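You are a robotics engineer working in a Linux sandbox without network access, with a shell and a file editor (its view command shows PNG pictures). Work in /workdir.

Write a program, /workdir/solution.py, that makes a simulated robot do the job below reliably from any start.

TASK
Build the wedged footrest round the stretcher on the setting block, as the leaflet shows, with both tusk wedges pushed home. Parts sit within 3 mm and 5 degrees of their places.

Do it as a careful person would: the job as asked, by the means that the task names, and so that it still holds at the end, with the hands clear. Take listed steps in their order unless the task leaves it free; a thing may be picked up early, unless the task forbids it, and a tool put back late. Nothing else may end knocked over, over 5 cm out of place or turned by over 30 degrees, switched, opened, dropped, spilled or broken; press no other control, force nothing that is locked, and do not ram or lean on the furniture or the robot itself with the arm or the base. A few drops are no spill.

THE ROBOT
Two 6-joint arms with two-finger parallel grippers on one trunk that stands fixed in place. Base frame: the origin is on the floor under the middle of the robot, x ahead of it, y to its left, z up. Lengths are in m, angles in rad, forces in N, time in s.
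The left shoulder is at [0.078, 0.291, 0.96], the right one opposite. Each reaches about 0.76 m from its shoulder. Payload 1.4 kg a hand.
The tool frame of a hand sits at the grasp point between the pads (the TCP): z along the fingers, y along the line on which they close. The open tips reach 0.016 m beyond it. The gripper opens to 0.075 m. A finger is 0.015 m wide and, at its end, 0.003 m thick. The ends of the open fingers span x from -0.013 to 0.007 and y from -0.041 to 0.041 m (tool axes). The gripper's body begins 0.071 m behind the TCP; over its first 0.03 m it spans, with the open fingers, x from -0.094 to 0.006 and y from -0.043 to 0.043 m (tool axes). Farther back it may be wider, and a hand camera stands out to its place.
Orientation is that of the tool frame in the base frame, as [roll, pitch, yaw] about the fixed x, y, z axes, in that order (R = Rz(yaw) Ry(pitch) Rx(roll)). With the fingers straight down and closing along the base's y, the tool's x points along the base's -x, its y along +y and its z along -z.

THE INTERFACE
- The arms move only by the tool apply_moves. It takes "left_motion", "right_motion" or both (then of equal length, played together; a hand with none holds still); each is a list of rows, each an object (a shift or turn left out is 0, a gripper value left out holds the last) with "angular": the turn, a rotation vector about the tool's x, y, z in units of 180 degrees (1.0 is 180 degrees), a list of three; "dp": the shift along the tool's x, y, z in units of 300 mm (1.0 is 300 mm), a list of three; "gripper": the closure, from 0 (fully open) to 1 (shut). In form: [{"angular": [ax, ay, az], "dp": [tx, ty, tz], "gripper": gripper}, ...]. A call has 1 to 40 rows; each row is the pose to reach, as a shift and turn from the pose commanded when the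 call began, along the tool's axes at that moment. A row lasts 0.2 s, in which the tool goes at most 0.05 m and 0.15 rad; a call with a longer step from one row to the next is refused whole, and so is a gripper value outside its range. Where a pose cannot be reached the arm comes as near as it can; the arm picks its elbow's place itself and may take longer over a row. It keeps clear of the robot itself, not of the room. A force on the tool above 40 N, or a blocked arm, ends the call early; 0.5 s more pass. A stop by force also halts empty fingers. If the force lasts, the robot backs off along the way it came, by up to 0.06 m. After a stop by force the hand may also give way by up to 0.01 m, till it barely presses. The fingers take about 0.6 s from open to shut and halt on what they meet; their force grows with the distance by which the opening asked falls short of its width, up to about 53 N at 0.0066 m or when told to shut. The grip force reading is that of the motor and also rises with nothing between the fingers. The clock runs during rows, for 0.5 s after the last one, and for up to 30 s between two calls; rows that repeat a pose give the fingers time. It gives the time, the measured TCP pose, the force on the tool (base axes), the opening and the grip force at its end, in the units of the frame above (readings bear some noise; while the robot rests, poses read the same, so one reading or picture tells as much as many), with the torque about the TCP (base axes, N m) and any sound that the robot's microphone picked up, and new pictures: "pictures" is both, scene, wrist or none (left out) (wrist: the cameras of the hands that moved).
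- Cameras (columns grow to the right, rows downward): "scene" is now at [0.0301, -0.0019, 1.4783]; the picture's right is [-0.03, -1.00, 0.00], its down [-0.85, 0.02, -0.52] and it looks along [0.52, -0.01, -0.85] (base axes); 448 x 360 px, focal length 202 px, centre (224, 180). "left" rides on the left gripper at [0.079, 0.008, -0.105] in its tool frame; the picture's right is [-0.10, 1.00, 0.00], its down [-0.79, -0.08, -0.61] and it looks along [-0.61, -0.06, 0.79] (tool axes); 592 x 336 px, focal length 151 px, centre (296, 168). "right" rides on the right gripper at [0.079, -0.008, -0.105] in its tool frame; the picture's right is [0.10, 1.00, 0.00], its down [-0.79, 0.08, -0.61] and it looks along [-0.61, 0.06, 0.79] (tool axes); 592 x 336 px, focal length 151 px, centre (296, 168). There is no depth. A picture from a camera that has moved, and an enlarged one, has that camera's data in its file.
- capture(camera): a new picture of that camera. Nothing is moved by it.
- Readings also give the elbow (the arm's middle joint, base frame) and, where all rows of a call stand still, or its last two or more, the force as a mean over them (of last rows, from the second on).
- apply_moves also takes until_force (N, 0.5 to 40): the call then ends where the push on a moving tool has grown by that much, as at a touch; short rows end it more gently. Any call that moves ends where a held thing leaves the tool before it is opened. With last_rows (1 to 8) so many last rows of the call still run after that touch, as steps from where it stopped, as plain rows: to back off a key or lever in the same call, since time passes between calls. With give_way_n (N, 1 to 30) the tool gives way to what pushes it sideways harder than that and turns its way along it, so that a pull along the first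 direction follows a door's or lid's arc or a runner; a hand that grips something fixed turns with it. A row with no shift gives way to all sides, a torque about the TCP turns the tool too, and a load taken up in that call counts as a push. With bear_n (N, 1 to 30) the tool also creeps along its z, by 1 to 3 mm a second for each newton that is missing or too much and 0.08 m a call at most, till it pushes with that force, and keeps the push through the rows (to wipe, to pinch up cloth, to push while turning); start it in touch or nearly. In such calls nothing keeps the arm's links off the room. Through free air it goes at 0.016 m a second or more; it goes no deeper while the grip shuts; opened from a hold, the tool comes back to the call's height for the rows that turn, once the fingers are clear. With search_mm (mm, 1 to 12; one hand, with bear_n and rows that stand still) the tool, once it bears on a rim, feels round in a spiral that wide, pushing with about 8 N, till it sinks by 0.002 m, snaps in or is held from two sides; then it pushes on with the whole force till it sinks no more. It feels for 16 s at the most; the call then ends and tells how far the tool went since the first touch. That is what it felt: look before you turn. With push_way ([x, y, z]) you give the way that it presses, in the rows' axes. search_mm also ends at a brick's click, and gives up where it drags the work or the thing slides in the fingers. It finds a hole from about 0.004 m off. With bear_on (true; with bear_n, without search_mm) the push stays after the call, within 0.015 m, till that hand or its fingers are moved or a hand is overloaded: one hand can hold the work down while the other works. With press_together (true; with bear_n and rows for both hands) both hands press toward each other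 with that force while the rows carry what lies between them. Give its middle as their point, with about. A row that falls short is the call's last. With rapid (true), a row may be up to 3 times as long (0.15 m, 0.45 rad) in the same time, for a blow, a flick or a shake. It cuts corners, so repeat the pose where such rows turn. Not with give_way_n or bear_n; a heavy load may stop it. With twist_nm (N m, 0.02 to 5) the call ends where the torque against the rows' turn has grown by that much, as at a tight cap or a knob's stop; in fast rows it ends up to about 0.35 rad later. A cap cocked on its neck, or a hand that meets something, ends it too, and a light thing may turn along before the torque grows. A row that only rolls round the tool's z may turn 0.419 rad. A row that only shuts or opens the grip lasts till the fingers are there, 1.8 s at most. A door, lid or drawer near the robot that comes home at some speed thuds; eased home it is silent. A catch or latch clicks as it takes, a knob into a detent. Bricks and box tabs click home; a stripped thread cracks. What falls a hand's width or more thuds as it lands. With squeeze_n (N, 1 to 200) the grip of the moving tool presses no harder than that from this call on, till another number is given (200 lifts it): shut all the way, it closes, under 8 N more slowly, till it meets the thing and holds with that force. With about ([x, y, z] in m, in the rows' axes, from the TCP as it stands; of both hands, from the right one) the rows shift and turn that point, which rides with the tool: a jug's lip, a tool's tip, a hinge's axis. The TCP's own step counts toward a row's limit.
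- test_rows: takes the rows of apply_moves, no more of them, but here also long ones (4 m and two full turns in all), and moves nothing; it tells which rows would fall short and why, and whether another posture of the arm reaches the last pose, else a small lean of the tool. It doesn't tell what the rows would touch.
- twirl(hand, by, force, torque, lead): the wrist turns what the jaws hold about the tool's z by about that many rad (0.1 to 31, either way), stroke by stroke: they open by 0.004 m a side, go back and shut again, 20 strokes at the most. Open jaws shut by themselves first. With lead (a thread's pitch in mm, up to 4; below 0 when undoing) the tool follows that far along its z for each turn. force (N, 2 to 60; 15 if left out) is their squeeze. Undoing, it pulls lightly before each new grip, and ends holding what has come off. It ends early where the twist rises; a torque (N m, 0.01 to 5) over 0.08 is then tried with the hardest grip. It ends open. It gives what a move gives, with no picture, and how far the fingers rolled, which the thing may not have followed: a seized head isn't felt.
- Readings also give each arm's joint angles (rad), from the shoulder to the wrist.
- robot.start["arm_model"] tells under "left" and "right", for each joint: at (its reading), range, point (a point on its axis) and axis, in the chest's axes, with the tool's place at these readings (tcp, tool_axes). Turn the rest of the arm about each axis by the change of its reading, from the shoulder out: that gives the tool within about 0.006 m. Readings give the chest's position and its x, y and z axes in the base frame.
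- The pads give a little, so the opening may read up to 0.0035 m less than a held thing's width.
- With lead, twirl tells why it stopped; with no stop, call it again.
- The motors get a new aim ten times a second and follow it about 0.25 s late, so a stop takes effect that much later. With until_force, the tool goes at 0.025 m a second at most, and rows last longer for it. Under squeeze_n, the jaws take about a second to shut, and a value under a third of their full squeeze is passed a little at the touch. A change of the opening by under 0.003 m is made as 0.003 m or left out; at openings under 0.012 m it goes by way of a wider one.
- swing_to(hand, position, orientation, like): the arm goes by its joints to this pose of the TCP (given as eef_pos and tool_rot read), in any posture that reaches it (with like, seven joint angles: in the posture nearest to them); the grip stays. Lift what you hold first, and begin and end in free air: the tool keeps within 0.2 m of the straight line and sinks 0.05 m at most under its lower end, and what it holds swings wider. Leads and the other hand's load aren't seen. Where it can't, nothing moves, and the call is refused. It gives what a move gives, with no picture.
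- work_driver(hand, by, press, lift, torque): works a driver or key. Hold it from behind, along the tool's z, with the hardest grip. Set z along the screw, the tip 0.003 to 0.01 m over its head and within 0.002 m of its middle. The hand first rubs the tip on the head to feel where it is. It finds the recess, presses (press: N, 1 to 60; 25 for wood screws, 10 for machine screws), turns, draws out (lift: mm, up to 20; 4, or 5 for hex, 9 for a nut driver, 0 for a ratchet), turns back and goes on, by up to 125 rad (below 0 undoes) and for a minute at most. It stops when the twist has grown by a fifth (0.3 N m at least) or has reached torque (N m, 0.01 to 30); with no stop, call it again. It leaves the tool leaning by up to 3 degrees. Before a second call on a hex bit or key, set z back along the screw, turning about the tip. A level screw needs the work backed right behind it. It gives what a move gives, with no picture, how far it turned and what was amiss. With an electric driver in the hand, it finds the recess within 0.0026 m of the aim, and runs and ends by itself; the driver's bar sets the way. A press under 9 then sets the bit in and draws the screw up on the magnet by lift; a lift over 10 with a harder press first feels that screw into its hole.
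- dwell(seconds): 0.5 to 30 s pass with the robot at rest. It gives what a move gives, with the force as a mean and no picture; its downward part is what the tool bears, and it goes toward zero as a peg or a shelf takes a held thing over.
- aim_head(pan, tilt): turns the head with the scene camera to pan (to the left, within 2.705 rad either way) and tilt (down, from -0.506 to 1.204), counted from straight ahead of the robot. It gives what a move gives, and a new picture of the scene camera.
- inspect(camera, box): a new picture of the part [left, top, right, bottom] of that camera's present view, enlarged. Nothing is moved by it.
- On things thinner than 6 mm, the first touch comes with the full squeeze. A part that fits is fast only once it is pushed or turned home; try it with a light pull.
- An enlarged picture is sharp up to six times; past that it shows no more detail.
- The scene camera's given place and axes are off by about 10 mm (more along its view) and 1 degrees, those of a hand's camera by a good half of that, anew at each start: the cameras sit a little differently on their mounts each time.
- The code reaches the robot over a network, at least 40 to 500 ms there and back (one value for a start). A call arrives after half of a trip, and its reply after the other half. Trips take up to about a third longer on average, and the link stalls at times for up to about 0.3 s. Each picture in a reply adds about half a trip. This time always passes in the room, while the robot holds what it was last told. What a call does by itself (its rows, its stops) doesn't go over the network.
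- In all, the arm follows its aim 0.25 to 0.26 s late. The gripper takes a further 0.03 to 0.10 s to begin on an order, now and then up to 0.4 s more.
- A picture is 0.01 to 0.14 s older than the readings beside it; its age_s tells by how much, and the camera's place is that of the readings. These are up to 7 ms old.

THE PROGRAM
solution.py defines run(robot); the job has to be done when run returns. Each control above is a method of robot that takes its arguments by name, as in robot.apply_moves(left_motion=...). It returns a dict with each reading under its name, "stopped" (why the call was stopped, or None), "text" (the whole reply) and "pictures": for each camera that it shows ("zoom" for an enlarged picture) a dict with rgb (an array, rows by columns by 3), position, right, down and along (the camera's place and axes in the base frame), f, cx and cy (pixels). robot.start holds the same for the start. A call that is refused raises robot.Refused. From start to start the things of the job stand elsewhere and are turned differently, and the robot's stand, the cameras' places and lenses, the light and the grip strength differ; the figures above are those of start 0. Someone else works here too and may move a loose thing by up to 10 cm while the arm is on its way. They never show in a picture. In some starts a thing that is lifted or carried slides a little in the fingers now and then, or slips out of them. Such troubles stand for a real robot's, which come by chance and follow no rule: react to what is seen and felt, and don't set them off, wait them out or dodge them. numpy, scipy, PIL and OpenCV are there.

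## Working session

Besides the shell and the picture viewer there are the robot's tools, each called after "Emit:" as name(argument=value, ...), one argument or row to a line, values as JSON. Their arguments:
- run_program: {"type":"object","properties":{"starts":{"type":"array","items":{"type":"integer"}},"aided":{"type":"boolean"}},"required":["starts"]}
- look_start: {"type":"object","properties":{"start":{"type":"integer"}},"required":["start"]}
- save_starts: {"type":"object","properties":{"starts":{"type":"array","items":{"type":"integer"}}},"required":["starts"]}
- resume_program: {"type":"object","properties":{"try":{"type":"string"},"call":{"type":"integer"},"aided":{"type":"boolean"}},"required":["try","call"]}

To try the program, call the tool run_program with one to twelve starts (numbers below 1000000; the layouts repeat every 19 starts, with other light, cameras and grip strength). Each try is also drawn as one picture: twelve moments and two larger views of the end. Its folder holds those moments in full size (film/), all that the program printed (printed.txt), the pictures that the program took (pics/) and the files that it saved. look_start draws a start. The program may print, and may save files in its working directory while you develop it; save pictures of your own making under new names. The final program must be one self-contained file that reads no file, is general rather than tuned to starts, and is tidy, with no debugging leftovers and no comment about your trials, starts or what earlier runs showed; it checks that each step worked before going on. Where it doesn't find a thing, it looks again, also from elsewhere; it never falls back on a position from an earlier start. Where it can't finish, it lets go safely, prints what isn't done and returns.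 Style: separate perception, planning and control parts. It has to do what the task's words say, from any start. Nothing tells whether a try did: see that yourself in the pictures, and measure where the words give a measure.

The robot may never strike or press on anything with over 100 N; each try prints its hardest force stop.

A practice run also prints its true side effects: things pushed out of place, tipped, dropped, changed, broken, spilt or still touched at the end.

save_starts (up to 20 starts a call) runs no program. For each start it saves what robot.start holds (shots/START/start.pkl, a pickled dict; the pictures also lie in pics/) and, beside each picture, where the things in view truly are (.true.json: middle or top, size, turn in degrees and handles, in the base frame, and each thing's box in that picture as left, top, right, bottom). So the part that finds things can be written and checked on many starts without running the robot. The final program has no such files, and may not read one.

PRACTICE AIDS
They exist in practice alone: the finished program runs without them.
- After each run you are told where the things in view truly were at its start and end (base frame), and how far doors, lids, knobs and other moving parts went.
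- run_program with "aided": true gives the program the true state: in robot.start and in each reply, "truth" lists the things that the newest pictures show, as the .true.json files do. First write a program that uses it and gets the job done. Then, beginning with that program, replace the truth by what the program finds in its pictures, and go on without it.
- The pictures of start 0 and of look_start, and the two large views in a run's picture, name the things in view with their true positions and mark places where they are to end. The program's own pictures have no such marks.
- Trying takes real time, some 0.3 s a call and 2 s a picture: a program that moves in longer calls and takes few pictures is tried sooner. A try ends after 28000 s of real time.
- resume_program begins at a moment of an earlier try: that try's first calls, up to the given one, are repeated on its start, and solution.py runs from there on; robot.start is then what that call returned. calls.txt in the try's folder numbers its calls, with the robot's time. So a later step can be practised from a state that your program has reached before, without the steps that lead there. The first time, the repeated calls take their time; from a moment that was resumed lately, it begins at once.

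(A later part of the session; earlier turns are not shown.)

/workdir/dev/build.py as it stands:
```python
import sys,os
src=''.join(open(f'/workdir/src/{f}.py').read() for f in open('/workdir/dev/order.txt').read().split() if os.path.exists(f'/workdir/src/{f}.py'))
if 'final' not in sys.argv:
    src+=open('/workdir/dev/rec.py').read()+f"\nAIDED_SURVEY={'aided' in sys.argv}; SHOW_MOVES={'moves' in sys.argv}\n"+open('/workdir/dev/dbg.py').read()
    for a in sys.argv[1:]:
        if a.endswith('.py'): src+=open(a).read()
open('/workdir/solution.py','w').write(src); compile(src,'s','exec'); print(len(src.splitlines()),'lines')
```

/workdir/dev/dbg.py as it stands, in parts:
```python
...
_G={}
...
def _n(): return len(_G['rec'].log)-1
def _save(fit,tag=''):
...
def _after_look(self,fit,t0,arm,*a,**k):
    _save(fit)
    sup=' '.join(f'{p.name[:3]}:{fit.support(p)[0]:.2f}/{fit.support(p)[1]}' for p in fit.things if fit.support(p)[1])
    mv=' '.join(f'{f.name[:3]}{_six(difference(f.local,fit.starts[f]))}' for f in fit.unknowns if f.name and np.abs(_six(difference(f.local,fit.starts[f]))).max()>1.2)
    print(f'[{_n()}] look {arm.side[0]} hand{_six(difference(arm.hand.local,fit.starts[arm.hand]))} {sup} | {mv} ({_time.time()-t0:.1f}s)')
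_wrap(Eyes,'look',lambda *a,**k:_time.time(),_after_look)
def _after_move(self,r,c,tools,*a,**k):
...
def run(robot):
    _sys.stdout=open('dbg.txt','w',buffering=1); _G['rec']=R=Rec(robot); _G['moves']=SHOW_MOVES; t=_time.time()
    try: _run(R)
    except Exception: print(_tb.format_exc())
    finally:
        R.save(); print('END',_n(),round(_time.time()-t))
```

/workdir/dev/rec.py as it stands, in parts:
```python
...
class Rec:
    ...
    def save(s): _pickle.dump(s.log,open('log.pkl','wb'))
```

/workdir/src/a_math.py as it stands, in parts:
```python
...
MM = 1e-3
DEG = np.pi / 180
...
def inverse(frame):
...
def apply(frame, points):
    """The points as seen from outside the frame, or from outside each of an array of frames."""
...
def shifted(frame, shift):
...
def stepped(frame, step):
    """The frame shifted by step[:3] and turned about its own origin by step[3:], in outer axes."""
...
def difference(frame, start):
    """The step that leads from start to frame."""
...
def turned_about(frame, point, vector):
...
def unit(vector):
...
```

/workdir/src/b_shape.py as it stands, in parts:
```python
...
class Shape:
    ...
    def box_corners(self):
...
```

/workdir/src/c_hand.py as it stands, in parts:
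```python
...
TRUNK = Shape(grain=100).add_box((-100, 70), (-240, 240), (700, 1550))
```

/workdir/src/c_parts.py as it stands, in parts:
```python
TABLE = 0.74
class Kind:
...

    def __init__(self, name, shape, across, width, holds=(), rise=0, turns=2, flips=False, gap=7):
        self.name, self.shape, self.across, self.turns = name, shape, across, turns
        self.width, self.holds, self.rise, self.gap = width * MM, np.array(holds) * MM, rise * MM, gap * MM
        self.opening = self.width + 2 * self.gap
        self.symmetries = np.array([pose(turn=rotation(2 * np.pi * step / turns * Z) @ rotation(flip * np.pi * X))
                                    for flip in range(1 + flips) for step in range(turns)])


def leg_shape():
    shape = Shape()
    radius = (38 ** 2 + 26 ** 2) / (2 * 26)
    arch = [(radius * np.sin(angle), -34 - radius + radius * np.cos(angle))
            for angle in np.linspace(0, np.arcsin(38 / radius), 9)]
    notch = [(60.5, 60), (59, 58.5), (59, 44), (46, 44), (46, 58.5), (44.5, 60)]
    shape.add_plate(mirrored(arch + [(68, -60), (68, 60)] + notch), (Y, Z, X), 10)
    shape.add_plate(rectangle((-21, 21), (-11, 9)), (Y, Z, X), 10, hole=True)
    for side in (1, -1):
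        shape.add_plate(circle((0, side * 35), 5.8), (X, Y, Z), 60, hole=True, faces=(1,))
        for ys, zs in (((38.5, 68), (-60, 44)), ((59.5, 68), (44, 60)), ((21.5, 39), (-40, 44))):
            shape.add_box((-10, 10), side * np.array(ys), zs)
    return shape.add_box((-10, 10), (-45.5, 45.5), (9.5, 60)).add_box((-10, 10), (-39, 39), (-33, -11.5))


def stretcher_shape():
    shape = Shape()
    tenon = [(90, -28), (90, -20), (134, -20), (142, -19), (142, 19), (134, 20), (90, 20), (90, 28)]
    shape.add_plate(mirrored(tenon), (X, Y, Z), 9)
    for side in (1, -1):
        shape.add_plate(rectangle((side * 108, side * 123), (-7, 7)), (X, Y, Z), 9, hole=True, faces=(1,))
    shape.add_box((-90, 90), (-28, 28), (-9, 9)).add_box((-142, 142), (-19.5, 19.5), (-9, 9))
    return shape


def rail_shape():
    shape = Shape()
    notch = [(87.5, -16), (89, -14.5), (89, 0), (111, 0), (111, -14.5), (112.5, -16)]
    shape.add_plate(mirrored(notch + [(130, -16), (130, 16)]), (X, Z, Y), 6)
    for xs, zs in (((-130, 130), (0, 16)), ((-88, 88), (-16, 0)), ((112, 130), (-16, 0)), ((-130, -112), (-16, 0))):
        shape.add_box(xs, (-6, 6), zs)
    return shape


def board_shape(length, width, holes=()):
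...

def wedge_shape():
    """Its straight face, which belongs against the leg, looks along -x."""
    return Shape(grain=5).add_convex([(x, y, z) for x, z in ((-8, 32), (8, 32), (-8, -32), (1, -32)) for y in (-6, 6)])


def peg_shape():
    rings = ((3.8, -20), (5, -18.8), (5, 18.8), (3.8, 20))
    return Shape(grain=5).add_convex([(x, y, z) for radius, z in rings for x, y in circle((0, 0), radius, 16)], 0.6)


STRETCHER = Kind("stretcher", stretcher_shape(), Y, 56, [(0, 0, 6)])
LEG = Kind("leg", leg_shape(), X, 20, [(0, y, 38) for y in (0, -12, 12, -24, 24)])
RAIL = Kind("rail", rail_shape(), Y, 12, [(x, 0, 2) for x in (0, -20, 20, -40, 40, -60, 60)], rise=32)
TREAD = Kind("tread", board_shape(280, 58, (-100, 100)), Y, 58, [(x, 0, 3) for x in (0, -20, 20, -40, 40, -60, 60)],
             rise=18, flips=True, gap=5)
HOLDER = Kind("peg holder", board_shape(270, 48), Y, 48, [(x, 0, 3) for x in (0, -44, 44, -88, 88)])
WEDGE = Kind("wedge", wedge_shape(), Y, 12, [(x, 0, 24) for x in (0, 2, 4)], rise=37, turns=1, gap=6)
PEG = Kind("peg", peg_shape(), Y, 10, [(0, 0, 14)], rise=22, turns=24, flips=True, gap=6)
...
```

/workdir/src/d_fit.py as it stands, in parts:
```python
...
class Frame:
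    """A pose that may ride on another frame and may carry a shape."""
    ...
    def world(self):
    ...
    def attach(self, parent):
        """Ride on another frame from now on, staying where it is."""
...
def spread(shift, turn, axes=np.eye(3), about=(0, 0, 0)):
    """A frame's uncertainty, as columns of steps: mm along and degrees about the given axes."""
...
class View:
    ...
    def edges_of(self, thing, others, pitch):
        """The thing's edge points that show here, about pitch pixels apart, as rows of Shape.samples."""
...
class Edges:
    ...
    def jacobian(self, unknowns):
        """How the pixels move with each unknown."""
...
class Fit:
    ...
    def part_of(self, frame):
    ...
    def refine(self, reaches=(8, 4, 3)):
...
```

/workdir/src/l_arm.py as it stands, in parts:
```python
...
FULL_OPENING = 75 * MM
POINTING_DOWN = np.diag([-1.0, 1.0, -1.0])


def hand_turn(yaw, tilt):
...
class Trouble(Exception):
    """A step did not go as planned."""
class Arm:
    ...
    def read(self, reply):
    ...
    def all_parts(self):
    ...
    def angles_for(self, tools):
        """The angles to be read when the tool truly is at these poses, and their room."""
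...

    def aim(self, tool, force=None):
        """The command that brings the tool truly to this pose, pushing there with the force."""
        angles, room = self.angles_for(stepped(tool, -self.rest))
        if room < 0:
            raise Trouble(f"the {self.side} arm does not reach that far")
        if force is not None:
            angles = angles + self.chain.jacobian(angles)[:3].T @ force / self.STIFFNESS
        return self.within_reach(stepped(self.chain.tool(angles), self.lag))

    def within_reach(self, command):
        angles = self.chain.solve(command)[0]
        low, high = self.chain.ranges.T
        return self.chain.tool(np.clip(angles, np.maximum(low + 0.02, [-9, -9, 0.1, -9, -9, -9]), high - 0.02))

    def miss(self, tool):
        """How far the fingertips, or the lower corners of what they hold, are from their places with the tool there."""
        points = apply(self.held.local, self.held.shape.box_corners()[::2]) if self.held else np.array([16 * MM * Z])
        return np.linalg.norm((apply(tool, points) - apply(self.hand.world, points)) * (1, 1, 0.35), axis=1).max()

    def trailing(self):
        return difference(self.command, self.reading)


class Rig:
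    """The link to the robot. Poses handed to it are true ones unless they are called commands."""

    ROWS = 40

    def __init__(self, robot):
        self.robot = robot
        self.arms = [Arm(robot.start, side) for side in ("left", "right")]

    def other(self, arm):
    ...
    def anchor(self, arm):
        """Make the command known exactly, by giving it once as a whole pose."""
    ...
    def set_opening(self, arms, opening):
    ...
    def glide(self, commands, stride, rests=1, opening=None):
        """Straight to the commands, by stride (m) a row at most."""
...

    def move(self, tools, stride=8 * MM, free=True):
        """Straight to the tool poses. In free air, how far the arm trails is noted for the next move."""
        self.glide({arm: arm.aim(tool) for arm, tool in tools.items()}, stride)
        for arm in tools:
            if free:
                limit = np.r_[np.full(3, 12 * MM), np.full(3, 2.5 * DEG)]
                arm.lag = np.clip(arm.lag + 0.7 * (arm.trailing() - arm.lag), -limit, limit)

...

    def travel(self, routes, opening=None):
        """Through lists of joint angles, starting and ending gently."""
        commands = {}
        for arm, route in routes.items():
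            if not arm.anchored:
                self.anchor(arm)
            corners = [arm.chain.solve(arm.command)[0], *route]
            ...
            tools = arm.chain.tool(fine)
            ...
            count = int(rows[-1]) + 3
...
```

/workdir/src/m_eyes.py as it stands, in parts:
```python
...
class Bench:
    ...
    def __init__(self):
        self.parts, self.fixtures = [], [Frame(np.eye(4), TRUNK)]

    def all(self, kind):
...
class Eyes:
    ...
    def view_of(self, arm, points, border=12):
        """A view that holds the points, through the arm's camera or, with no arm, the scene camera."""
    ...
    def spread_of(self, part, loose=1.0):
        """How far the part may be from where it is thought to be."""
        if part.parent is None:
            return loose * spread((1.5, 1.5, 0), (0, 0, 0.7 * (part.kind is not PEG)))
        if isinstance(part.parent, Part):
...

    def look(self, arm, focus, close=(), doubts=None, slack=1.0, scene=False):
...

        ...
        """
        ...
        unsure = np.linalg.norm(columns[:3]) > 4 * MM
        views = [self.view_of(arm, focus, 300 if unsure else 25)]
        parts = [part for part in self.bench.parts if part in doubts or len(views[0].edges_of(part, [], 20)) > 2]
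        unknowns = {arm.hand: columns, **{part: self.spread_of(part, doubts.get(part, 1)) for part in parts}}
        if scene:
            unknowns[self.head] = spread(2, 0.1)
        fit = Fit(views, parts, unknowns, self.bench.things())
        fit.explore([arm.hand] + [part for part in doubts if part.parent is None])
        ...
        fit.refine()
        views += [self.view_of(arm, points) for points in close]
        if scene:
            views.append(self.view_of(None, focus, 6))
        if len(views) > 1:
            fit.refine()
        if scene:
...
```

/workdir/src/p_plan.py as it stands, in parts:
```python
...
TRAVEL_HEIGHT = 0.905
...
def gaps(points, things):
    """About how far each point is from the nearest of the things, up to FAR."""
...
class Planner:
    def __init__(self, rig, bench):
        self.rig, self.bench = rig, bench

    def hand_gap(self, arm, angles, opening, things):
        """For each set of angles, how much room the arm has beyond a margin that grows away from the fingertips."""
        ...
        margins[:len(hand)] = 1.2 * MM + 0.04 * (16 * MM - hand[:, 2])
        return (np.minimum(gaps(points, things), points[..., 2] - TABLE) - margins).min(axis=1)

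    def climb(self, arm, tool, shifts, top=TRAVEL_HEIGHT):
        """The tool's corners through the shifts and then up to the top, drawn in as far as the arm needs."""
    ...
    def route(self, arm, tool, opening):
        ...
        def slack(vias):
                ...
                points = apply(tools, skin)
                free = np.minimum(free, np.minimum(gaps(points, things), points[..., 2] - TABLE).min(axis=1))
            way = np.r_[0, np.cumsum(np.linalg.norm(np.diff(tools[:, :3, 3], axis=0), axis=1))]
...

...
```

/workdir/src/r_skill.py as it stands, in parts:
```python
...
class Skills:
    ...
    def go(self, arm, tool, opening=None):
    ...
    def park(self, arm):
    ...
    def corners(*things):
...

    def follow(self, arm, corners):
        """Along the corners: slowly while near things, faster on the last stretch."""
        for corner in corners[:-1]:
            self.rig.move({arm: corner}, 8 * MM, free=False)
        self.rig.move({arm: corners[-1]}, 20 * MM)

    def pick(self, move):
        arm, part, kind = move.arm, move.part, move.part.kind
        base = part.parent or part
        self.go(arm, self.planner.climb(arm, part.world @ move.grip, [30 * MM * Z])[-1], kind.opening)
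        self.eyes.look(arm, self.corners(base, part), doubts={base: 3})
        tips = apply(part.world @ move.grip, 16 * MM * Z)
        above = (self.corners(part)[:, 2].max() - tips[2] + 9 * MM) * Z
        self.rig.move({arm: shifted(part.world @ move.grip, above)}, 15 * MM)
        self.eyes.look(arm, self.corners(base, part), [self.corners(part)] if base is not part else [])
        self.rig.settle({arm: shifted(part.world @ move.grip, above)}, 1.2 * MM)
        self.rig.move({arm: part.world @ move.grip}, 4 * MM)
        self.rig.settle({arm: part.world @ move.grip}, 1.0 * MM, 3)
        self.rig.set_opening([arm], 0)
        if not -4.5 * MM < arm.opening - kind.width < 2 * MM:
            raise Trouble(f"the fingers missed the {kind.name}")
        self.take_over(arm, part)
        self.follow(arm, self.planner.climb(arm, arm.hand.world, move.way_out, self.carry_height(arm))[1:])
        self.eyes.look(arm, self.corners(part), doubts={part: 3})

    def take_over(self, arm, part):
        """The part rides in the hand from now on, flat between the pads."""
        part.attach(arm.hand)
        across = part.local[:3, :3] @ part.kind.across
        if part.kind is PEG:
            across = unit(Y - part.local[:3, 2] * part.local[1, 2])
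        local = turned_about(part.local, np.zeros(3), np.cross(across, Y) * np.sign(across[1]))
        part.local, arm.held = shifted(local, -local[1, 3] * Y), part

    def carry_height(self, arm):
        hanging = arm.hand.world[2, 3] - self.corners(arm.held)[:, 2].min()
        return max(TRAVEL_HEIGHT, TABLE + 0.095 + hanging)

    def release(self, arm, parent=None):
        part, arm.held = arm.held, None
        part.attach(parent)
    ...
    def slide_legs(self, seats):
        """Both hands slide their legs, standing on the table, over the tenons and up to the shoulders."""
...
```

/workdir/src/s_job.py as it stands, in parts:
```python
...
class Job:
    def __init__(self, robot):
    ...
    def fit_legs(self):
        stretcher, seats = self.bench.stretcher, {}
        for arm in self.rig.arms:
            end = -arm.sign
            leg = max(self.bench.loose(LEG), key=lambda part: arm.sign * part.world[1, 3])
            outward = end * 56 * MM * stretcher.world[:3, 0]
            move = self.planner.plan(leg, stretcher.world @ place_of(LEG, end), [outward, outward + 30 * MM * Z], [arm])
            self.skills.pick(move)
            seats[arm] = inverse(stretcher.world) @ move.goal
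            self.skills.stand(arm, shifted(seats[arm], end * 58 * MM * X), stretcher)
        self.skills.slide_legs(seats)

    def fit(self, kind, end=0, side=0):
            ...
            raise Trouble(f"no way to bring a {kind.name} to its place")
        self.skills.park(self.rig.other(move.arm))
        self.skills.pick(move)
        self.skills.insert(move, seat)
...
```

```bash
cd /workdir; python3 - <<'E'
s=open('src/c_parts.py').read()
s=s.replace('''    def __init__(self, name, shape, across, width, holds=(), rise=0, turns=2, flips=False, gap=7):
        self.name, self.shape, self.across, self.turns = name, shape, across, turns''','''    def __init__(self, name, shape, weight, across, width, holds=(), rise=0, turns=2, flips=False, gap=7):
        self.name, self.shape, self.weight, self.across, self.turns = name, shape, weight, across, turns''')
for n,w in(('stretcher_shape()',1.2),('leg_shape()',1.4),('rail_shape()',0.45),('(-100, 100))',1.4),('board_shape(270, 48)',1.3),('wedge_shape()',0.06),('peg_shape()',0.02)):
    s=s.replace(f'{n}, Y,',f'{n}, {w}, Y,').replace(f'{n}, X,',f'{n}, {w}, X,')
open('src/c_parts.py','w').write(s)

s=open('src/l_arm.py').read()
a=s.index('    def aim(self'); b=s.index('    def within_reach')
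s=s[:a]+'''    def aim(self, tool, force=np.zeros(3)):
        """The command that brings the tool truly to this pose, while what it holds pushes with the force."""
        angles, room = self.angles_for(stepped(tool, -self.rest))
        if room < 0:
            raise Trouble(f"the {self.side} arm does not reach that far")
        lever = tool[:3, :3] @ (self.held.local[:3, 3] if self.held else 16 * MM * Z)
        force = force + (self.held.kind.weight * Z if self.held else 0)
        angles = angles + self.chain.jacobian(angles).T @ np.r_[force, np.cross(lever, force)] / self.STIFFNESS
        return self.within_reach(stepped(self.chain.tool(angles), self.lag))

'''+s[b:]
a=s.index('    def miss(self'); b=s.index('class Rig:')
s=s[:a]+'''    def miss(self, tool):
        """How far sideways the fingertips, or the lower corners of what they hold, are from their aim."""
        points = apply(self.held.local, self.held.shape.box_corners()[::2]) if self.held else np.array([16 * MM * Z])
        return np.linalg.norm((apply(tool, points) - apply(self.hand.world, points))[:, :2], axis=1).max()


'''+s[b:]
a=s.index('    def move(self, tools'); b=s.index('    def travel(self')
s=s[:a]+'''    def move(self, tools, stride=8 * MM, free=FREE, forces=None):
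        """Straight to the tool poses. Along the free axes, what an arm falls short is made up for next time."""
        self.glide({arm: arm.aim(tool, *([forces[arm]] if forces else [])) for arm, tool in tools.items()}, stride)
        limit = np.r_[np.full(3, 15 * MM), np.full(3, 3 * DEG)]
        for arm, tool in tools.items():
            arm.lag = np.clip(arm.lag + 0.6 * free * difference(tool, arm.hand.world), -limit, limit)

'''+s[b:]
s=s.replace('''POINTING_DOWN = np.diag([-1.0, 1.0, -1.0])
''','''POINTING_DOWN = np.diag([-1.0, 1.0, -1.0])
FREE, LEVEL, HELD = np.ones(6), np.array([1, 1, 0, 1, 1, 1]), np.zeros(6)
''')
open('src/l_arm.py','w').write(s)

s=open('src/m_eyes.py').read()
s=s.replace("[], [Frame(np.eye(4), TRUNK)]","[], []")
s=s.replace('''        if part.parent is None:
            return loose''','''        if part.kind is STRETCHER:
            return spread((1.5 * loose, 1, 0), (0, 0, 0.5), part.world[:3, :3])
        if part.parent is None:
            return loose''')
s=s.replace('''        views = [self.view_of(arm, focus, 300 if unsure else 25)]
''','''        views = [self.view_of(arm, focus, 300 if unsure else 25)] + [self.view_of(None, focus, 6)] * scene
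'''.replace(' + [self.view_of(None, focus, 6)] * scene','')+'''        if scene:
            views.append(self.view_of(None, focus, 6))
''')
s=s.replace('''        parts = [part for part in self.bench.parts if part in doubts or len(views[0].edges_of(part, [], 20)) > 2]''','''        parts = [part for part in self.bench.parts
                 if part in doubts or any(len(view.edges_of(part, [], 20)) > 2 for view in views)]''')
s=s.replace('''        views += [self.view_of(arm, points) for points in close]
        if scene:
            views.append(self.view_of(None, focus, 6))
        if len(views) > 1:
            fit.refine()''','''        if close:
            views += [self.view_of(arm, points) for points in close]
            fit.refine()''')
open('src/m_eyes.py','w').write(s)

s=open('src/p_plan.py').read()
s=s.replace('''        self.rig, self.bench = rig, bench

    def hand_gap''','''        self.rig, self.bench, self.trunk = rig, bench, Frame(np.eye(4), TRUNK)

    def hand_gap''')
s=s.replace("np.minimum(gaps(points, things), points[..., 2] - TABLE) - margins","np.minimum(gaps(points, [*things, self.trunk]), points[..., 2] - TABLE) - margins")
s=s.replace("free = np.minimum(free, np.minimum(gaps(points, things), points[..., 2] - TABLE).min(axis=1))","free = np.minimum(free, np.minimum(gaps(points, [*things, self.trunk]), points[..., 2] - TABLE).min(axis=1))")
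open('src/p_plan.py','w').write(s)

s=open('src/r_skill.py').read()
a=s.index('    def follow(self'); 
s=s[:a]+'''    def follow(self, arm, corners):
        """Along the corners: slowly while near things, faster on the last stretch."""
        arm.lag = np.zeros(6)
        for corner in corners[:-1]:
            self.rig.move({arm: corner}, 6 * MM)
        self.rig.move({arm: corners[-1]}, 20 * MM)

    def lower(self, arm, tool, heights, tolerance):
        """Down through the heights over the tool pose; it stays at the last one till the hand is on its line."""
        for index, height in enumerate([*heights, *[heights[-1]] * 5]):
            if index >= len(heights) and arm.miss(shifted(tool, height * Z)) < tolerance:
                break
            too_low = arm.hand.world[2, 3] < tool[2, 3] + height - 1.5 * MM
            self.rig.move({arm: shifted(tool, height * Z)}, 4 * MM, FREE if index < len(heights) or too_low else LEVEL)

    def pick(self, move):
        arm, part, kind = move.arm, move.part, move.part.kind
        base = part.parent or part
        self.go(arm, self.planner.climb(arm, part.world @ move.grip, [30 * MM * Z])[-1], kind.opening)
        self.eyes.look(arm, self.corners(base, part), doubts={base: 3})
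        above = self.corners(part)[:, 2].max() - apply(part.world @ move.grip, 16 * MM * Z)[2]
        self.rig.move({arm: shifted(part.world @ move.grip, (above + 12 * MM) * Z)}, 15 * MM)
        self.eyes.look(arm, self.corners(base, part), [self.corners(part)] if base is not part else [])
        self.lower(arm, part.world @ move.grip, [above + 5 * MM], 1.5 * MM)
        self.lower(arm, part.world @ move.grip, [4 * MM, 0], 1.0 * MM)
        self.rig.set_opening([arm], 0)
        if not -4.5 * MM < arm.opening - kind.width < 2 * MM:
            raise Trouble(f"the fingers missed the {kind.name}")
        self.take_over(arm, part)
        self.follow(arm, self.planner.climb(arm, arm.hand.world, move.way_out, self.carry_height(arm))[1:])
        self.eyes.look(arm, self.corners(part), doubts={part: 3})

    def take_over(self, arm, part):
        """The part rides in the hand from now on, flat between the pads."""
        part.attach(arm.hand)
        across = part.local[:3, :3] @ part.kind.across
        if part.kind is PEG:
            across = unit(Y - part.local[:3, 2] * part.local[1, 2])
        local = turned_about(part.local, np.zeros(3), np.cross(across, Y) * np.sign(across[1]))
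        part.local, arm.held = shifted(local, -local[1, 3] * Y), part

    def carry_height(self, arm):
        hanging = arm.hand.world[2, 3] - self.corners(arm.held)[:, 2].min()
        return max(TRAVEL_HEIGHT, TABLE + 0.095 + hanging)

    def release(self, arms, parent=None):
        """Stop pushing, then open the fingers a little."""
        opening = max(arm.opening for arm in arms) + 8 * MM
        for arm in arms:
            arm.held.attach(parent)
            arm.held, arm.lag = None, np.zeros(6)
        self.rig.move({arm: arm.hand.world for arm in arms}, 5 * MM, HELD)
        self.rig.set_opening(arms, opening)

    def withdraw(self, arm):
        self.follow(arm, self.planner.climb(arm, arm.hand.world, [30 * MM * Z])[1:])

    def stand(self, arm, place, anchor=None):
        """Bring the held part down on the table at the place, which may be given in an anchor's axes."""
        part = arm.held
        tool = lambda: (anchor.world @ place if anchor else place) @ inverse(part.local)
        near = [part, anchor] if anchor else [part]
        self.go(arm, self.planner.climb(arm, tool(), [30 * MM * Z], tool()[2, 3] + 0.09)[-1])
        self.eyes.look(arm, self.corners(*near), doubts={part: 2})
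        self.rig.move({arm: shifted(tool(), 16 * MM * Z)}, 10 * MM)
        self.eyes.look(arm, self.corners(*near), scene=bool(anchor))
        self.lower(arm, tool(), [10 * MM, 6 * MM, 3 * MM], 0.8 * MM)
        for _ in range(4):
            self.rig.move({arm: shifted(tool(), -2 * MM * Z)}, 2 * MM)
            if arm.hand.world[2, 3] < tool()[2, 3] + 0.7 * MM:
                break

    def leg_pose(self, arm, seat, out, stretcher=None):
        """The tool pose with the held leg so far out from its seat."""
        stretcher = self.bench.stretcher.world if stretcher is None else stretcher
        return stretcher @ shifted(seat, np.sign(seat[0, 3]) * out * X) @ inverse(arm.held.local)

    def leg_error(self, arm, seat):
        error = difference(inverse(self.bench.stretcher.world) @ arm.held.world, seat)
        return np.r_[error[0] * np.sign(seat[0, 3]), error[1:]]

    def slide(self, tools, squeeze=0, free=LEVEL):
        """Move legs that stand on the table, bearing on it lightly and toward the stretcher's middle."""
        middle = self.bench.stretcher.world[:3, 3]
        forces = {arm: -0.9 * Z + squeeze * unit((middle - arm.held.world[:3, 3]) * (1, 1, 0)) for arm in tools}
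        for arm, tool in tools.items():
            if arm.hand.world[2, 3] > tool[2, 3] + 0.8 * MM:
                arm.lag[2] -= 1.5 * MM
        self.rig.move(tools, 3 * MM, free, forces)

    def thread_leg(self, arm, seat):
        """Stand the held leg before the tenon and slide it over the tenon's end."""
        stretcher, leg = self.bench.stretcher, arm.held
        self.stand(arm, shifted(seat, np.sign(seat[0, 3]) * 60 * MM * X), stretcher)
        for attempt in range(5):
            for out in (57, 55):
                self.slide({arm: self.leg_pose(arm, seat, out * MM)})
            self.eyes.look(arm, self.corners(leg, stretcher), slack=1.5, scene=True)
            for _ in range(5):
                error = self.leg_error(arm, seat)
                print('LINE', error * [1e3, 1e3, 1e3, 57.3, 57.3, 57.3])
                if abs(error[1]) < 0.7 * MM and error[2] < 0.9 * MM:
                    break
                self.slide({arm: self.leg_pose(arm, seat, 54 * MM)})
            for out in (51, 48, 44, 40):
                self.slide({arm: self.leg_pose(arm, seat, out * MM)})
                print('STEP', self.leg_error(arm, seat) * [1e3, 1e3, 1e3, 57.3, 57.3, 57.3])
            self.eyes.look(arm, self.corners(leg, stretcher), doubts={stretcher: 4}, slack=1.5, scene=True)
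            print('THREAD', self.leg_error(arm, seat) * [1e3, 1e3, 1e3, 57.3, 57.3, 57.3])
            if self.leg_error(arm, seat)[0] < 46 * MM:
                return
            arm.lag[:2] = 0
        raise Trouble("a leg does not go on its tenon")

    def close_legs(self, seats, home):
        """Both hands slide their legs up to the shoulders, and leave the stretcher at its home."""
        stretcher, axis = self.bench.stretcher, home[:3, 0]

        def astray():
            return axis @ (stretcher.world[:3, 3] - home[:3, 3])

        def tools(out):
            centred = shifted(stretcher.world, -astray() * axis)
            return {arm: self.leg_pose(arm, seat, out, centred) for arm, seat in seats.items()}

        for out in (32, 24, 16, 8, 3):
            self.slide(tools(out * MM))
        for attempt in range(5):
            for _ in range(3):
                self.slide(tools(0), 4 + attempt)
                common = np.mean([arm.lag[:3] @ axis for arm in seats])
                for arm in seats:
                    arm.lag[:3] += (common - arm.lag[:3] @ axis) * axis
            for arm in seats:
                self.eyes.look(arm, self.corners(arm.held, stretcher), doubts={stretcher: 4}, slack=2, scene=True)
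                print('CLOSE', arm.side, self.leg_error(arm, seats[arm]) * [1e3, 1e3, 1e3, 57.3, 57.3, 57.3], astray() * 1e3)
            if abs(astray()) < 1.2 * MM and all(self.leg_error(arm, seat)[0] < 1 * MM for arm, seat in seats.items()):
                break
        self.release(list(seats), stretcher)
        for arm in seats:
            self.withdraw(arm)
            self.eyes.look(arm, self.corners(*self.bench.all(LEG)), doubts={leg: 3 for leg in self.bench.all(LEG)}, scene=True)
            print('LEGS', [leg.local[:3, 3] * 1e3 for leg in self.bench.all(LEG)], astray() * 1e3)

    def insert(self, move, seat):
        """Lower the held part into its seat, which is given in the stretcher's axes."""
        arm, part, kind, stretcher = move.arm, move.part, move.part.kind, self.bench.stretcher
        seat = inverse(move.base) @ move.goal if False else inverse(stretcher.world) @ move.goal

        def tool(height=0):
            place = stretcher.world @ seat
            place = turned_about(place, place[:3, 3] + (kind.rise + kind.shape.low[2]) * Z, move.lean)
            return shifted(place @ inverse(part.local), height * Z)

        def errors():
            return difference(inverse(stretcher.world) @ part.world, seat)

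        def look(**options):
            site = apply(stretcher.world @ seat, kind.shape.box_corners())
            close = [np.vstack([site, self.corners(part)])] if kind in (WEDGE, PEG) else []
            self.eyes.look(arm, self.corners(part, stretcher, *self.bench.all(LEG)), close, **options)
            print('INS', kind.name, errors() * [1e3, 1e3, 1e3, 57.3, 57.3, 57.3])

        self.go(arm, self.planner.climb(arm, tool(), [(kind.rise + 14 * MM) * Z])[-1])
        look(doubts={part: 2})
        self.rig.move({arm: tool(kind.rise + 13 * MM)}, 6 * MM)
        look(scene=True)
        self.lower(arm, tool(kind.rise), [9 * MM, 6 * MM, 3 * MM], 0.7 * MM)
        look(scene=True)
        for height in np.arange(kind.rise, -8 * MM, -5 * MM):
            self.rig.move({arm: tool(height)}, 2 * MM, 0.5 * LEVEL)
            print('   down', round(height * 1e3), errors() * [1e3, 1e3, 1e3, 57.3, 57.3, 57.3], arm.force)
        look(slack=2, scene=True)
        if kind is WEDGE:
            arm.lag = np.zeros(6)
            for force in (6, 12, 18, 24):
                self.rig.move({arm: tool(0)}, 6 * MM, HELD, {arm: -force * Z})
                print('   push', force, errors() * [1e3, 1e3, 1e3, 57.3, 57.3, 57.3], arm.force)
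                look(slack=4, scene=True)
        self.release([arm], stretcher)
        self.withdraw(arm)
        look(doubts={part: 4}, scene=True)
'''
s=s.replace("seat = inverse(move.base) @ move.goal if False else inverse(stretcher.world) @ move.goal\n","")
s=s.replace("self.bench.stretcher\n        \n        def tool(height=0)","self.bench.stretcher\n\n        def tool(height=0)")
open('src/r_skill.py','w').write(s)

s=open('src/s_job.py').read()
s=s.replace('''        stretcher, seats = self.bench.stretcher, {}
''','''        stretcher, seats, home = self.bench.stretcher, {}, self.bench.stretcher.world
''')
s=s.replace('''            self.skills.pick(move)
            seats[arm] = inverse(stretcher.world) @ move.goal
            self.skills.stand(arm, shifted(seats[arm], end * 58 * MM * X), stretcher)
        self.skills.slide_legs(seats)''','''            seats[arm] = inverse(stretcher.world) @ move.goal
            self.skills.pick(move)
            self.skills.thread_leg(arm, seats[arm])
        self.skills.close_legs(seats, home)''')
s=s.replace("outward = end * 56 * MM","outward = end * 60 * MM")
s=s.replace('''        self.skills.park(self.rig.other(move.arm))
''','''        seat = inverse(self.bench.stretcher.world) @ move.goal
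        self.skills.park(self.rig.other(move.arm))
''')
open('src/s_job.py','w').write(s)

s=open('dev/dbg.py').read()
s=s.replace('''    _save(fit)
    sup=''','''    _save(fit)
    _G.setdefault('looks',[]).append(dict(n=_n(),arm=arm.side,hand=arm.hand.local,mount=arm.camera.local,opening=arm.opening,head=stepped(self.head.local,fit.unknowns[self.head]@fit.state[fit.part_of(self.head)]) if self.head in fit.unknowns else None,
        cams=['scene' if v.camera is self.head else 'hand' for v in fit.views],screens=[[f.world for f in a.all_parts()] for a in self.rig.arms],
        parts=[(p.name,p.world,'hand' if p.parent is arm.hand else 'other' if p.parent is not None and not isinstance(p.parent,Part) else p.parent and p.parent.name) for p in self.bench.parts]))
    sup=''')
s=s.replace("R.save(); print","R.save(); _pickle.dump(_G.get('looks',[]),open('looks.pkl','wb')); print")
open('dev/dbg.py','w').write(s)
E
grep -n "def insert" -A6 src/r_skill.py; python3 dev/build.py aided moves
```

```text
171:    def insert(self, move, seat):
172-        """Lower the held part into its seat, which is given in the stretcher's axes."""
173-        arm, part, kind, stretcher = move.arm, move.part, move.part.kind, self.bench.stretcher
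174-
175-        def tool(height=0):
176-            place = stretcher.world @ seat
177-            place = turned_about(place, place[:3, 3] + (kind.rise + kind.shape.low[2]) * Z, move.lean)
1538 lines
```

Emit:
run_program(
  starts=[0],
  aided=true,
)

```text
start 0: the program ran to its end; ended at 741 s after 586 calls; force stops 0; side effects: none; picture: runs/011_start0/film.png
truly, at the start (base frame, m): leg board middle [0.512, 0.18, 0.8], turned -86.0 degrees; tusk wedge middle [0.395, 0.027, 0.777], turned -81.0 degrees; notched rail middle [0.507, -0.302, 0.756], turned 4.0 degrees; tread board middle [0.503, 0.277, 0.749], turned -5.0 degrees; leg board middle [0.6, -0.232, 0.8], turned -74.0 degrees; tusk wedge middle [0.43, -0.194, 0.777], turned -81.0 degrees; notched rail middle [0.499, -0.423, 0.756], turned 148.0 degrees; tread board middle [0.491, 0.414, 0.749], turned -4.0 degrees; walnut peg middle [0.401, -0.015, 0.766], turned -81.0 degrees; walnut peg middle [0.409, -0.059, 0.766], turned -81.0 degrees; walnut peg middle [0.416, -0.102, 0.766], turned -81.0 degrees; walnut peg middle [0.423, -0.145, 0.766], turned -81.0 degrees; star knob middle [0.446, -0.56, 0.752], turned 90.0 degrees; tenoned stretcher middle [0.551, 0.0, 0.799], turned -90.0 degrees; peg holder middle [0.412, -0.08, 0.749], turned -81.0 degrees; star knob middle [0.526, -0.56, 0.752], turned 90.0 degrees
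truly, at the end (base frame, m): leg board middle [0.552, 0.1, 0.8], turned -90.0 degrees; tusk wedge middle [0.552, 0.118, 0.804], turned 90.0 degrees; notched rail middle [0.604, 0.0, 0.844], turned 90.0 degrees; tread board middle [0.593, 0.001, 0.881], turned -88.0 degrees; leg board middle [0.551, -0.099, 0.8], turned -90.0 degrees; tusk wedge middle [0.55, -0.117, 0.805], turned -90.0 degrees; notched rail middle [0.5, 0.001, 0.844], turned -90.0 degrees; tread board middle [0.516, 0.002, 0.869], turned -90.0 degrees; walnut peg middle [0.587, 0.1, 0.858], turned -123.0 degrees; walnut peg middle [0.517, 0.101, 0.858], turned -126.0 degrees; walnut peg middle [0.516, -0.099, 0.858], turned -14.0 degrees; walnut peg middle [0.586, -0.1, 0.858], turned 1.0 degrees; star knob middle [0.446, -0.56, 0.752], turned 90.0 degrees; seat slat middle [0.499, -0.633, 0.75], turned 1.0 degrees; star knob middle [0.526, -0.56, 0.752], turned 90.0 degrees
```

```bash
cd /workdir; grep -v "  move " runs/011_start0/dbg.txt | grep -v " look " | cut -c1-150 | head -150
```

```text
mount left [-8.6  5.2  4.8 -0.8 -0.4 -0.1]
mount right [-0.5 -5.3 -3.8  0.1 -0.4  0.3]
scene (0.9690553745928339, 1228) [ 2.7  2.6  1.7  1.9 -0.8  0.5]
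[7] plan leg [512. 180. 800.] ('left', array([-0., -3., 46.]), 'tilt', 20, 'yaw', 4, 0, 'lean', 0, 1) (0.0s)
[15] opening 0 [0.0196]
LINE [58.5601 -0.0438  0.6251  0.0129  0.5133 -0.3302]
STEP [55.0389 -0.2765  0.8218 -0.0426  0.6151 -0.1206]
STEP [48.3153 -0.8279  0.4788 -0.1391  0.0757 -0.2011]
STEP [43.9136 -1.1277  0.6793 -0.0204  0.0745 -0.0304]
STEP [41.632  -0.2057  0.357  -0.1292 -0.0375  0.1595]
THREAD [42.47    0.5245  0.0235 -0.1705  0.1066  0.1369]
[38] plan leg [ 601. -235.  800.] ('right', array([-0., -4., 45.]), 'tilt', 30, 'yaw', 17, 0, 'lean', 0, 1) (0.0s)
[47] opening 0 [0.0196]
LINE [58.5069  0.9198  0.938  -0.055   0.0109 -0.1279]
LINE [57.2856  0.6608  0.5505  0.0916 -0.4311 -0.1508]
STEP [55.5895  0.6756  0.8731  0.1936 -1.0232 -0.145 ]
STEP [49.4745  0.1145  0.5476 -0.0732 -0.4099  0.3359]
STEP [48.2563  0.1885  0.4428  0.1113 -0.4653  0.0247]
STEP [36.4416 -1.5051  0.7272  0.1737 -0.0755 -0.0007]
THREAD [37.8639 -1.2912  0.6732 -0.2345 -0.2595  0.4339]
CLOSE left [ 0.0653  0.5629  0.1216 -0.066  -0.1935 -0.0687] -2.364449380829684
CLOSE right [ 0.3756 -0.8006  0.8424 -0.5918  0.2702 -0.042 ] -2.05172145516914
CLOSE left [ 0.0092  0.6403  0.1047 -0.0917 -0.0156  0.1312] -2.1444651235692795
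CLOSE right [ 0.2822 -0.8122  0.9485 -0.3843  0.4395  0.0114] -1.8255061981604472
CLOSE left [ 0.1235  0.6258  0.0563 -0.1423  0.1552  0.2358] -1.821440005166796
CLOSE right [ 0.3762 -0.6678  0.6366 -0.454   0.3479  0.0876] -1.7769045804244783
CLOSE left [ 0.0679  0.5166  0.2094 -0.1914  0.356   0.2094] -1.509702689682194
CLOSE right [ 0.3906 -0.6593  0.8431 -0.3525  0.0927  0.1053] -1.320594947931125
CLOSE left [ 0.1508  0.5476  0.2113 -0.1636  0.368   0.2247] -1.1088186491036667
CLOSE right [ 0.466  -0.5265  0.561  -0.4013  0.1141  0.0312] -1.076503516666886
[114] opening 0.0276 [0.0274, 0.0274]
LEGS [array([-100.8156,   -0.1743,    1.5051]), array([100.6545,   0.4772,   0.8598])] -0.7095444276379262
LEGS [array([-101.0961,    0.3512,    0.929 ]), array([100.1584,   0.1995,   1.2264])] -0.20867586719965434
[122] plan wedge [ 430. -194.  777.] ('right', array([ 5.,  0., 32.]), 'tilt', -20, 'yaw', -81, -90, 'lean', 0, 1) (0.0s)
[133] opening 0 [0.0107]
INS wedge [ 2.2704  0.8445 71.1529  0.9871 -0.5391 -0.361 ]
INS wedge [ 0.429  -1.685  51.6025 -0.1717  0.8288 -0.1766]
INS wedge [-0.0155 -0.1062 37.4608  0.0899  0.1456  0.003 ]
   down 37 [-0.2119 -0.0031 37.3583  0.0903  0.1448  0.0029] [-0.8 -0.3  0.3]
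   down 32 [-0.4509  1.1117 34.828   0.2996  0.215  -0.0788] [ 0.6 -0.4  0.6]
   down 27 [-0.5523  1.2397 32.9397  0.1922  0.2081 -0.0392] [-2.1 -0.7  0.3]
   down 22 [-0.2699  0.9253 27.2455  0.2459  0.2126 -0.0588] [ 0.9 -0.4  0.3]
   down 17 [-0.1976  0.8581 21.2495  0.2161 -0.0771 -0.0268] [-1.4  0.   0.4]
   down 12 [ 0.1558  0.1454 14.3764  0.1184 -0.1972  0.0174] [0.8 0.5 1.2]
   down 7 [-0.2182  0.6962 11.4654  0.2169 -0.0771 -0.0269] [-0.1 -0.4 -0.1]
   down 2 [ 0.3002  0.7984  7.8674  0.2741 -0.1287 -0.0437] [-0.2  0.1  0.9]
   down -3 [ 0.3993  0.2284  2.9189 -0.153  -0.1593 -0.0019] [-1.3 -0.9  0.4]
INS wedge [ 0.3815  0.0062  3.5537  0.0161 -0.1401 -0.0095]
   push 6 [ 1.8675 -0.6893 -0.7261 -0.0765 -0.3186 -0.1359] [-5.1 -1.7  5.6]
INS wedge [ 0.4308  0.2432  1.3286 -0.0657 -0.1905 -0.2599]
   push 12 [ 0.9699 -0.0924 -2.0506 -0.0722 -0.1288 -0.2039] [-1.8 -1.4  9.9]
INS wedge [ 0.4491  0.1497 -0.2616  0.238   0.1621 -0.1411]
   push 18 [ 1.4773 -1.0671 -3.8785 -0.2636  0.3644 -0.0264] [-3.9  0.2 15.5]
INS wedge [ 0.5364  0.1198 -1.9626  0.1199  0.4706 -0.0307]
   push 24 [ 2.3941 -1.4069 -6.3013 -0.4038  0.322  -0.2314] [ 0.8 -0.7 20.6]
INS wedge [ 1.3468 -0.1379 -5.4034 -0.5774  0.569  -0.2001]
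[180] opening 0.0187 [0.0189]
INS wedge [ 0.4206 -0.1619 -2.2253  0.0348 -0.4345 -0.2561]
[185] plan wedge [395.  27. 777.] ('left', array([ 3.,  0., 32.]), 'tilt', -9, 'yaw', -82, 90, 'lean', 0, 1) (0.0s)
[196] opening 0 [0.0111]
INS wedge [-0.9195 -9.8213 72.5545 -0.1028  0.2047 -0.4948]
INS wedge [ 0.3668 -3.4924 55.1488 -0.7134 -0.3334 -0.3667]
INS wedge [-0.0001  0.2958 38.0375 -0.3947 -0.3023  0.0958]
   down 37 [-0.7406 -0.2731 35.4443  0.0487  0.1576  0.4174] [-5.2  0.6 -1. ]
   down 32 [-0.7567 -0.478  31.3453  0.049   0.1576  0.4175] [-1.3  0.7  0. ]
   down 27 [-0.8656 -0.2248 29.4467  0.1607  0.1603  0.4389] [ 1.8 -0.8 -0.4]
   down 22 [-1.1371  0.2713 28.745   0.2143 -0.1173  0.1022] [ 4.6 -1.4  0.4]
   down 17 [-0.7245 -0.1925 21.0401  0.099  -0.0052 -0.0333] [ 0.4  0.1 -0.1]
   down 12 [-0.8948 -0.244  14.1488  0.2133 -0.1163 -0.0126] [-2.5  0.  -0.2]
   down 7 [ 0.0472 -0.141  11.839  -0.0106 -0.0085  0.0029] [-0.8  0.3  0.2]
   down 2 [-0.2055  0.1601  8.644  -0.0079 -0.1225  0.0591] [0.1 0.6 1.1]
   down -3 [ 0.181   0.0301  5.0427 -0.0643 -0.123  -0.0091] [-1.5  0.8  0.1]
INS wedge [-0.4449  0.2182  5.6226 -0.0882  0.0567  0.1348]
   push 6 [-1.6887  0.1544  0.5248  0.0131  0.2891 -0.072 ] [0.  0.1 4.9]
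INS wedge [-0.2597  0.1607  1.8755  0.0619 -0.0311 -0.1027]
   push 12 [-0.8728 -0.5169 -1.1138  0.1183 -0.0301 -0.092 ] [1.6 0.3 9.9]
INS wedge [-0.2814  0.3098  0.2527  0.0705 -0.2542 -0.0782]
   push 18 [-1.219  -0.9878 -2.6427 -0.3225 -0.2048 -0.1541] [-0.2  1.2 14.7]
INS wedge [-0.4617  0.3577 -1.0562  0.0641 -0.1503 -0.1517]
   push 24 [-1.4226 -0.4223 -4.052  -0.328  -0.0473 -0.0538] [-1.9  2.  21.7]
INS wedge [-0.5338  0.4221 -2.1789  0.1194 -0.2599 -0.2814]
[242] opening 0.0191 [0.0189]
INS wedge [-0.0065  0.4575 -2.1677  0.8654 -0.122  -0.442 ]
[247] plan rail [ 507. -303.  756.] ('right', array([-46.,   0.,   7.]), 'tilt', 50, 'yaw', 4, 90, 'lean', 6, 1) (0.1s)
[258] opening 0 [0.0111]
INS rail [ 5.104  -6.8922 61.091   5.9534 -0.2172 -0.4551]
INS rail [ 0.566  -0.8836 40.7229  5.2619 -0.2201 -0.1884]
INS rail [-0.3607 -0.3288 37.7424  5.8876  0.5207  0.0662]
   down 32 [-1.5699  2.234  33.4093  5.8963  0.3505  0.1881] [-1.8  0.2 -0.8]
   down 27 [-2.3884 -1.0694 22.0764  4.8615 -0.0556  0.3287] [ 4.2  1.2 -0.3]
   down 22 [ 0.9379 -1.1495 16.8455  5.1516 -0.1783 -0.0857] [6.1 1.  0.1]
   down 17 [ 0.4737  1.4921 12.8526  5.8739  0.0273 -0.0505] [-0.8 -0.3 -0.4]
   down 12 [-0.0296  1.3699 11.5916  5.9279  0.1031 -0.0321] [ 1.1 -0.8 -0.4]
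   down 7 [ 0.0346  1.6931 10.9795  6.0337  0.254  -0.0516] [ 1.2 -0.4 -0.7]
   down 2 [ 0.1009  1.905   9.9721  6.1727  0.4162 -0.0589] [-1.3 -1.4  2.5]
   down -3 [-1.0048  1.0373  9.2787  6.4817  0.6366  0.0516] [ 1.  -0.3  2.8]
INS rail [-1.2713  0.7371  7.8385  6.5792 -0.1427 -0.1204]
[288] opening 0.0191 [0.0192]
INS rail [-0.328   0.3993  0.2549  1.4907  0.0166  0.1484]
[292] plan rail [ 499. -423.  756.] ('right', array([ 4., -0.,  9.]), 'tilt', 30, 'yaw', -32, 90, 'lean', 0, 1) (0.0s)
[300] opening 0 [0.0111]
INS rail [-1.075   1.1183 66.2471  0.2961  0.0851 -0.0291]
INS rail [-0.4756 -1.3354 40.2885 -0.2617 -0.7887  0.0377]
INS rail [-0.1229  0.63   35.485   0.3665  0.249  -0.1596]
   down 32 [-0.8857  1.8762 37.7567  0.6054  0.107   0.2176] [-0.8  0.1  0.6]
   down 27 [-0.3356  0.3385 27.63    0.2226  0.1291  0.1681] [1.4 0.9 0. ]
   down 22 [-0.2965  0.1923 25.4709  0.0427 -0.0019  0.1787] [-0.2  0.5 -1.1]
   down 17 [-0.3926  0.3846 24.2686  0.0424 -0.0019  0.1787] [0.1 0.  0.4]
   down 12 [ 0.7198  0.8104 17.0951 -0.0561 -0.0073  0.125 ] [-5.7 -1.  -1.1]
   down 7 [ 0.1453  0.6156 11.3563  0.1326  0.064   0.1162] [ 1.3  0.2 -0.5]
   down 2 [-1.6911 -0.5704  7.7323  0.2338  0.0681  0.2266] [4.9 1.8 1.1]
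   down -3 [0.7657 0.7706 3.9628 0.1349 0.0634 0.0011] [-3.7 -0.7 -0.3]
INS rail [0.1122 0.4542 4.9959 0.3182 0.1061 0.0562]
[330] opening 0.0191 [0.0192]
INS rail [-0.0231  1.1479  0.1732  0.9061 -0.0413 -0.0318]
[334] plan peg [ 422. -145.  765.] ('right', array([-4., -1., 21.]), 'tilt', 29, 'yaw', -67, 15, 'lean', 0, 1) (0.0s)
[343] opening 0 [0.0085]
INS peg [-0.821  -1.2789 61.157   0.0681 -0.0703 -0.473 ]
INS peg [ 0.7189 -2.8571 29.7997 -0.7541 -0.5293 -0.1515]
INS peg [-0.5616 -0.4098 26.2902 -0.0553 -0.0995  0.2722]
   down 22 [-0.5744  1.2021 22.8419  0.2635  0.2081 -0.0118] [0.3 0.6 0.4]
   down 17 [-0.1648  1.1827 16.6415  0.3182  0.2264 -0.0688] [2.  0.4 0.2]
   down 12 [-0.4516  1.2611 12.9415  0.3191  0.2253 -0.0687] [ 0.1 -0.5  0.5]
   down 7 [-0.2977  1.3664  9.6313  0.3943  0.3552 -0.0678] [ 0.6  1.1 -0.6]
   down 2 [-0.2387  1.2556  4.2243  0.4683  0.4865 -0.0096] [0.9 0.7 0.2]
   down -3 [-0.8641  1.0817  3.1435  0.285   0.3195  0.0461] [-0.7 -0.8  1.1]
INS peg [-0.5458  1.8004  3.3102  0.2939  0.4004  0.094 ]
[370] opening 0.0165 [0.0163]
INS peg [-0.6348  1.5933  0.0905  1.6584  0.7874  0.0977]
[375] plan peg [ 416. -103.  765.] ('right', array([-3., -1., 22.]), 'tilt', 20, 'yaw', -66, 0, 'lean', 0, 1) (0.1s)
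[384] opening 0 [0.0085]
INS peg [-1.574  -1.687  56.6152  0.1904 -0.2995  0.0425]
INS peg [-0.0504 -1.7348 33.0941 -0.2833 -0.4672 -0.0382]
INS peg [ 0.4223  0.8378 29.4029  0.0133  0.0282  0.0357]
   down 22 [ 1.3801 -2.0431 23.7064 -0.7053 -0.2807  0.0979] [1.  0.1 0.3]
   down 17 [ 0.4161 -0.9472 20.9562 -0.3772 -0.1007  0.1615] [0.3 0.4 0. ]
   down 12 [-0.876   0.9066 17.6915  0.0708  0.1815 -0.1318] [0.3 0.7 0.9]
   down 7 [-0.4722  1.0808 13.4931  0.0689  0.1832 -0.132 ] [ 0.3  0.3 -0.9]
   down 2 [-0.6377  0.783   5.2942  0.1846  0.1887 -0.1298] [-1.9  0.  -0.6]
   down -3 [ 0.1497  1.2707  3.5939  0.1825  0.1905 -0.1873] [-0.3  0.4  0.6]
INS peg [ 0.0753  1.6202  4.2145  0.3159  0.2789 -0.1735]
[416] opening 0.0165 [0.0163]
INS peg [-0.0607  1.2875  0.4604  3.4978  0.62   -0.1667]
[421] plan peg [401. -15. 765.] ('left', array([-1., -5., 20.]), 'tilt', 40, 'yaw', -6, -45, 'lean', 0, 1) (0.0s)
[432] opening 0 [0.0085]
INS peg [ 2.6164 -2.4097 60.1289 -0.1996 -0.3589  0.2218]
INS peg [ 0.2875 -1.4623 38.6191 -0.1351  0.2413  0.4111]
INS peg [-0.5363 -0.3133 23.6269 -0.1287  0.0408 -0.2202]
   down 22 [-0.0464 -0.4783 21.3442  0.0137  0.0259 -0.202 ] [ 1.  -0.8  0.8]
   down 17 [ 0.3171  0.2778 19.6613  0.2213 -0.167  -0.3172] [-0.4 -0.1  1. ]
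```

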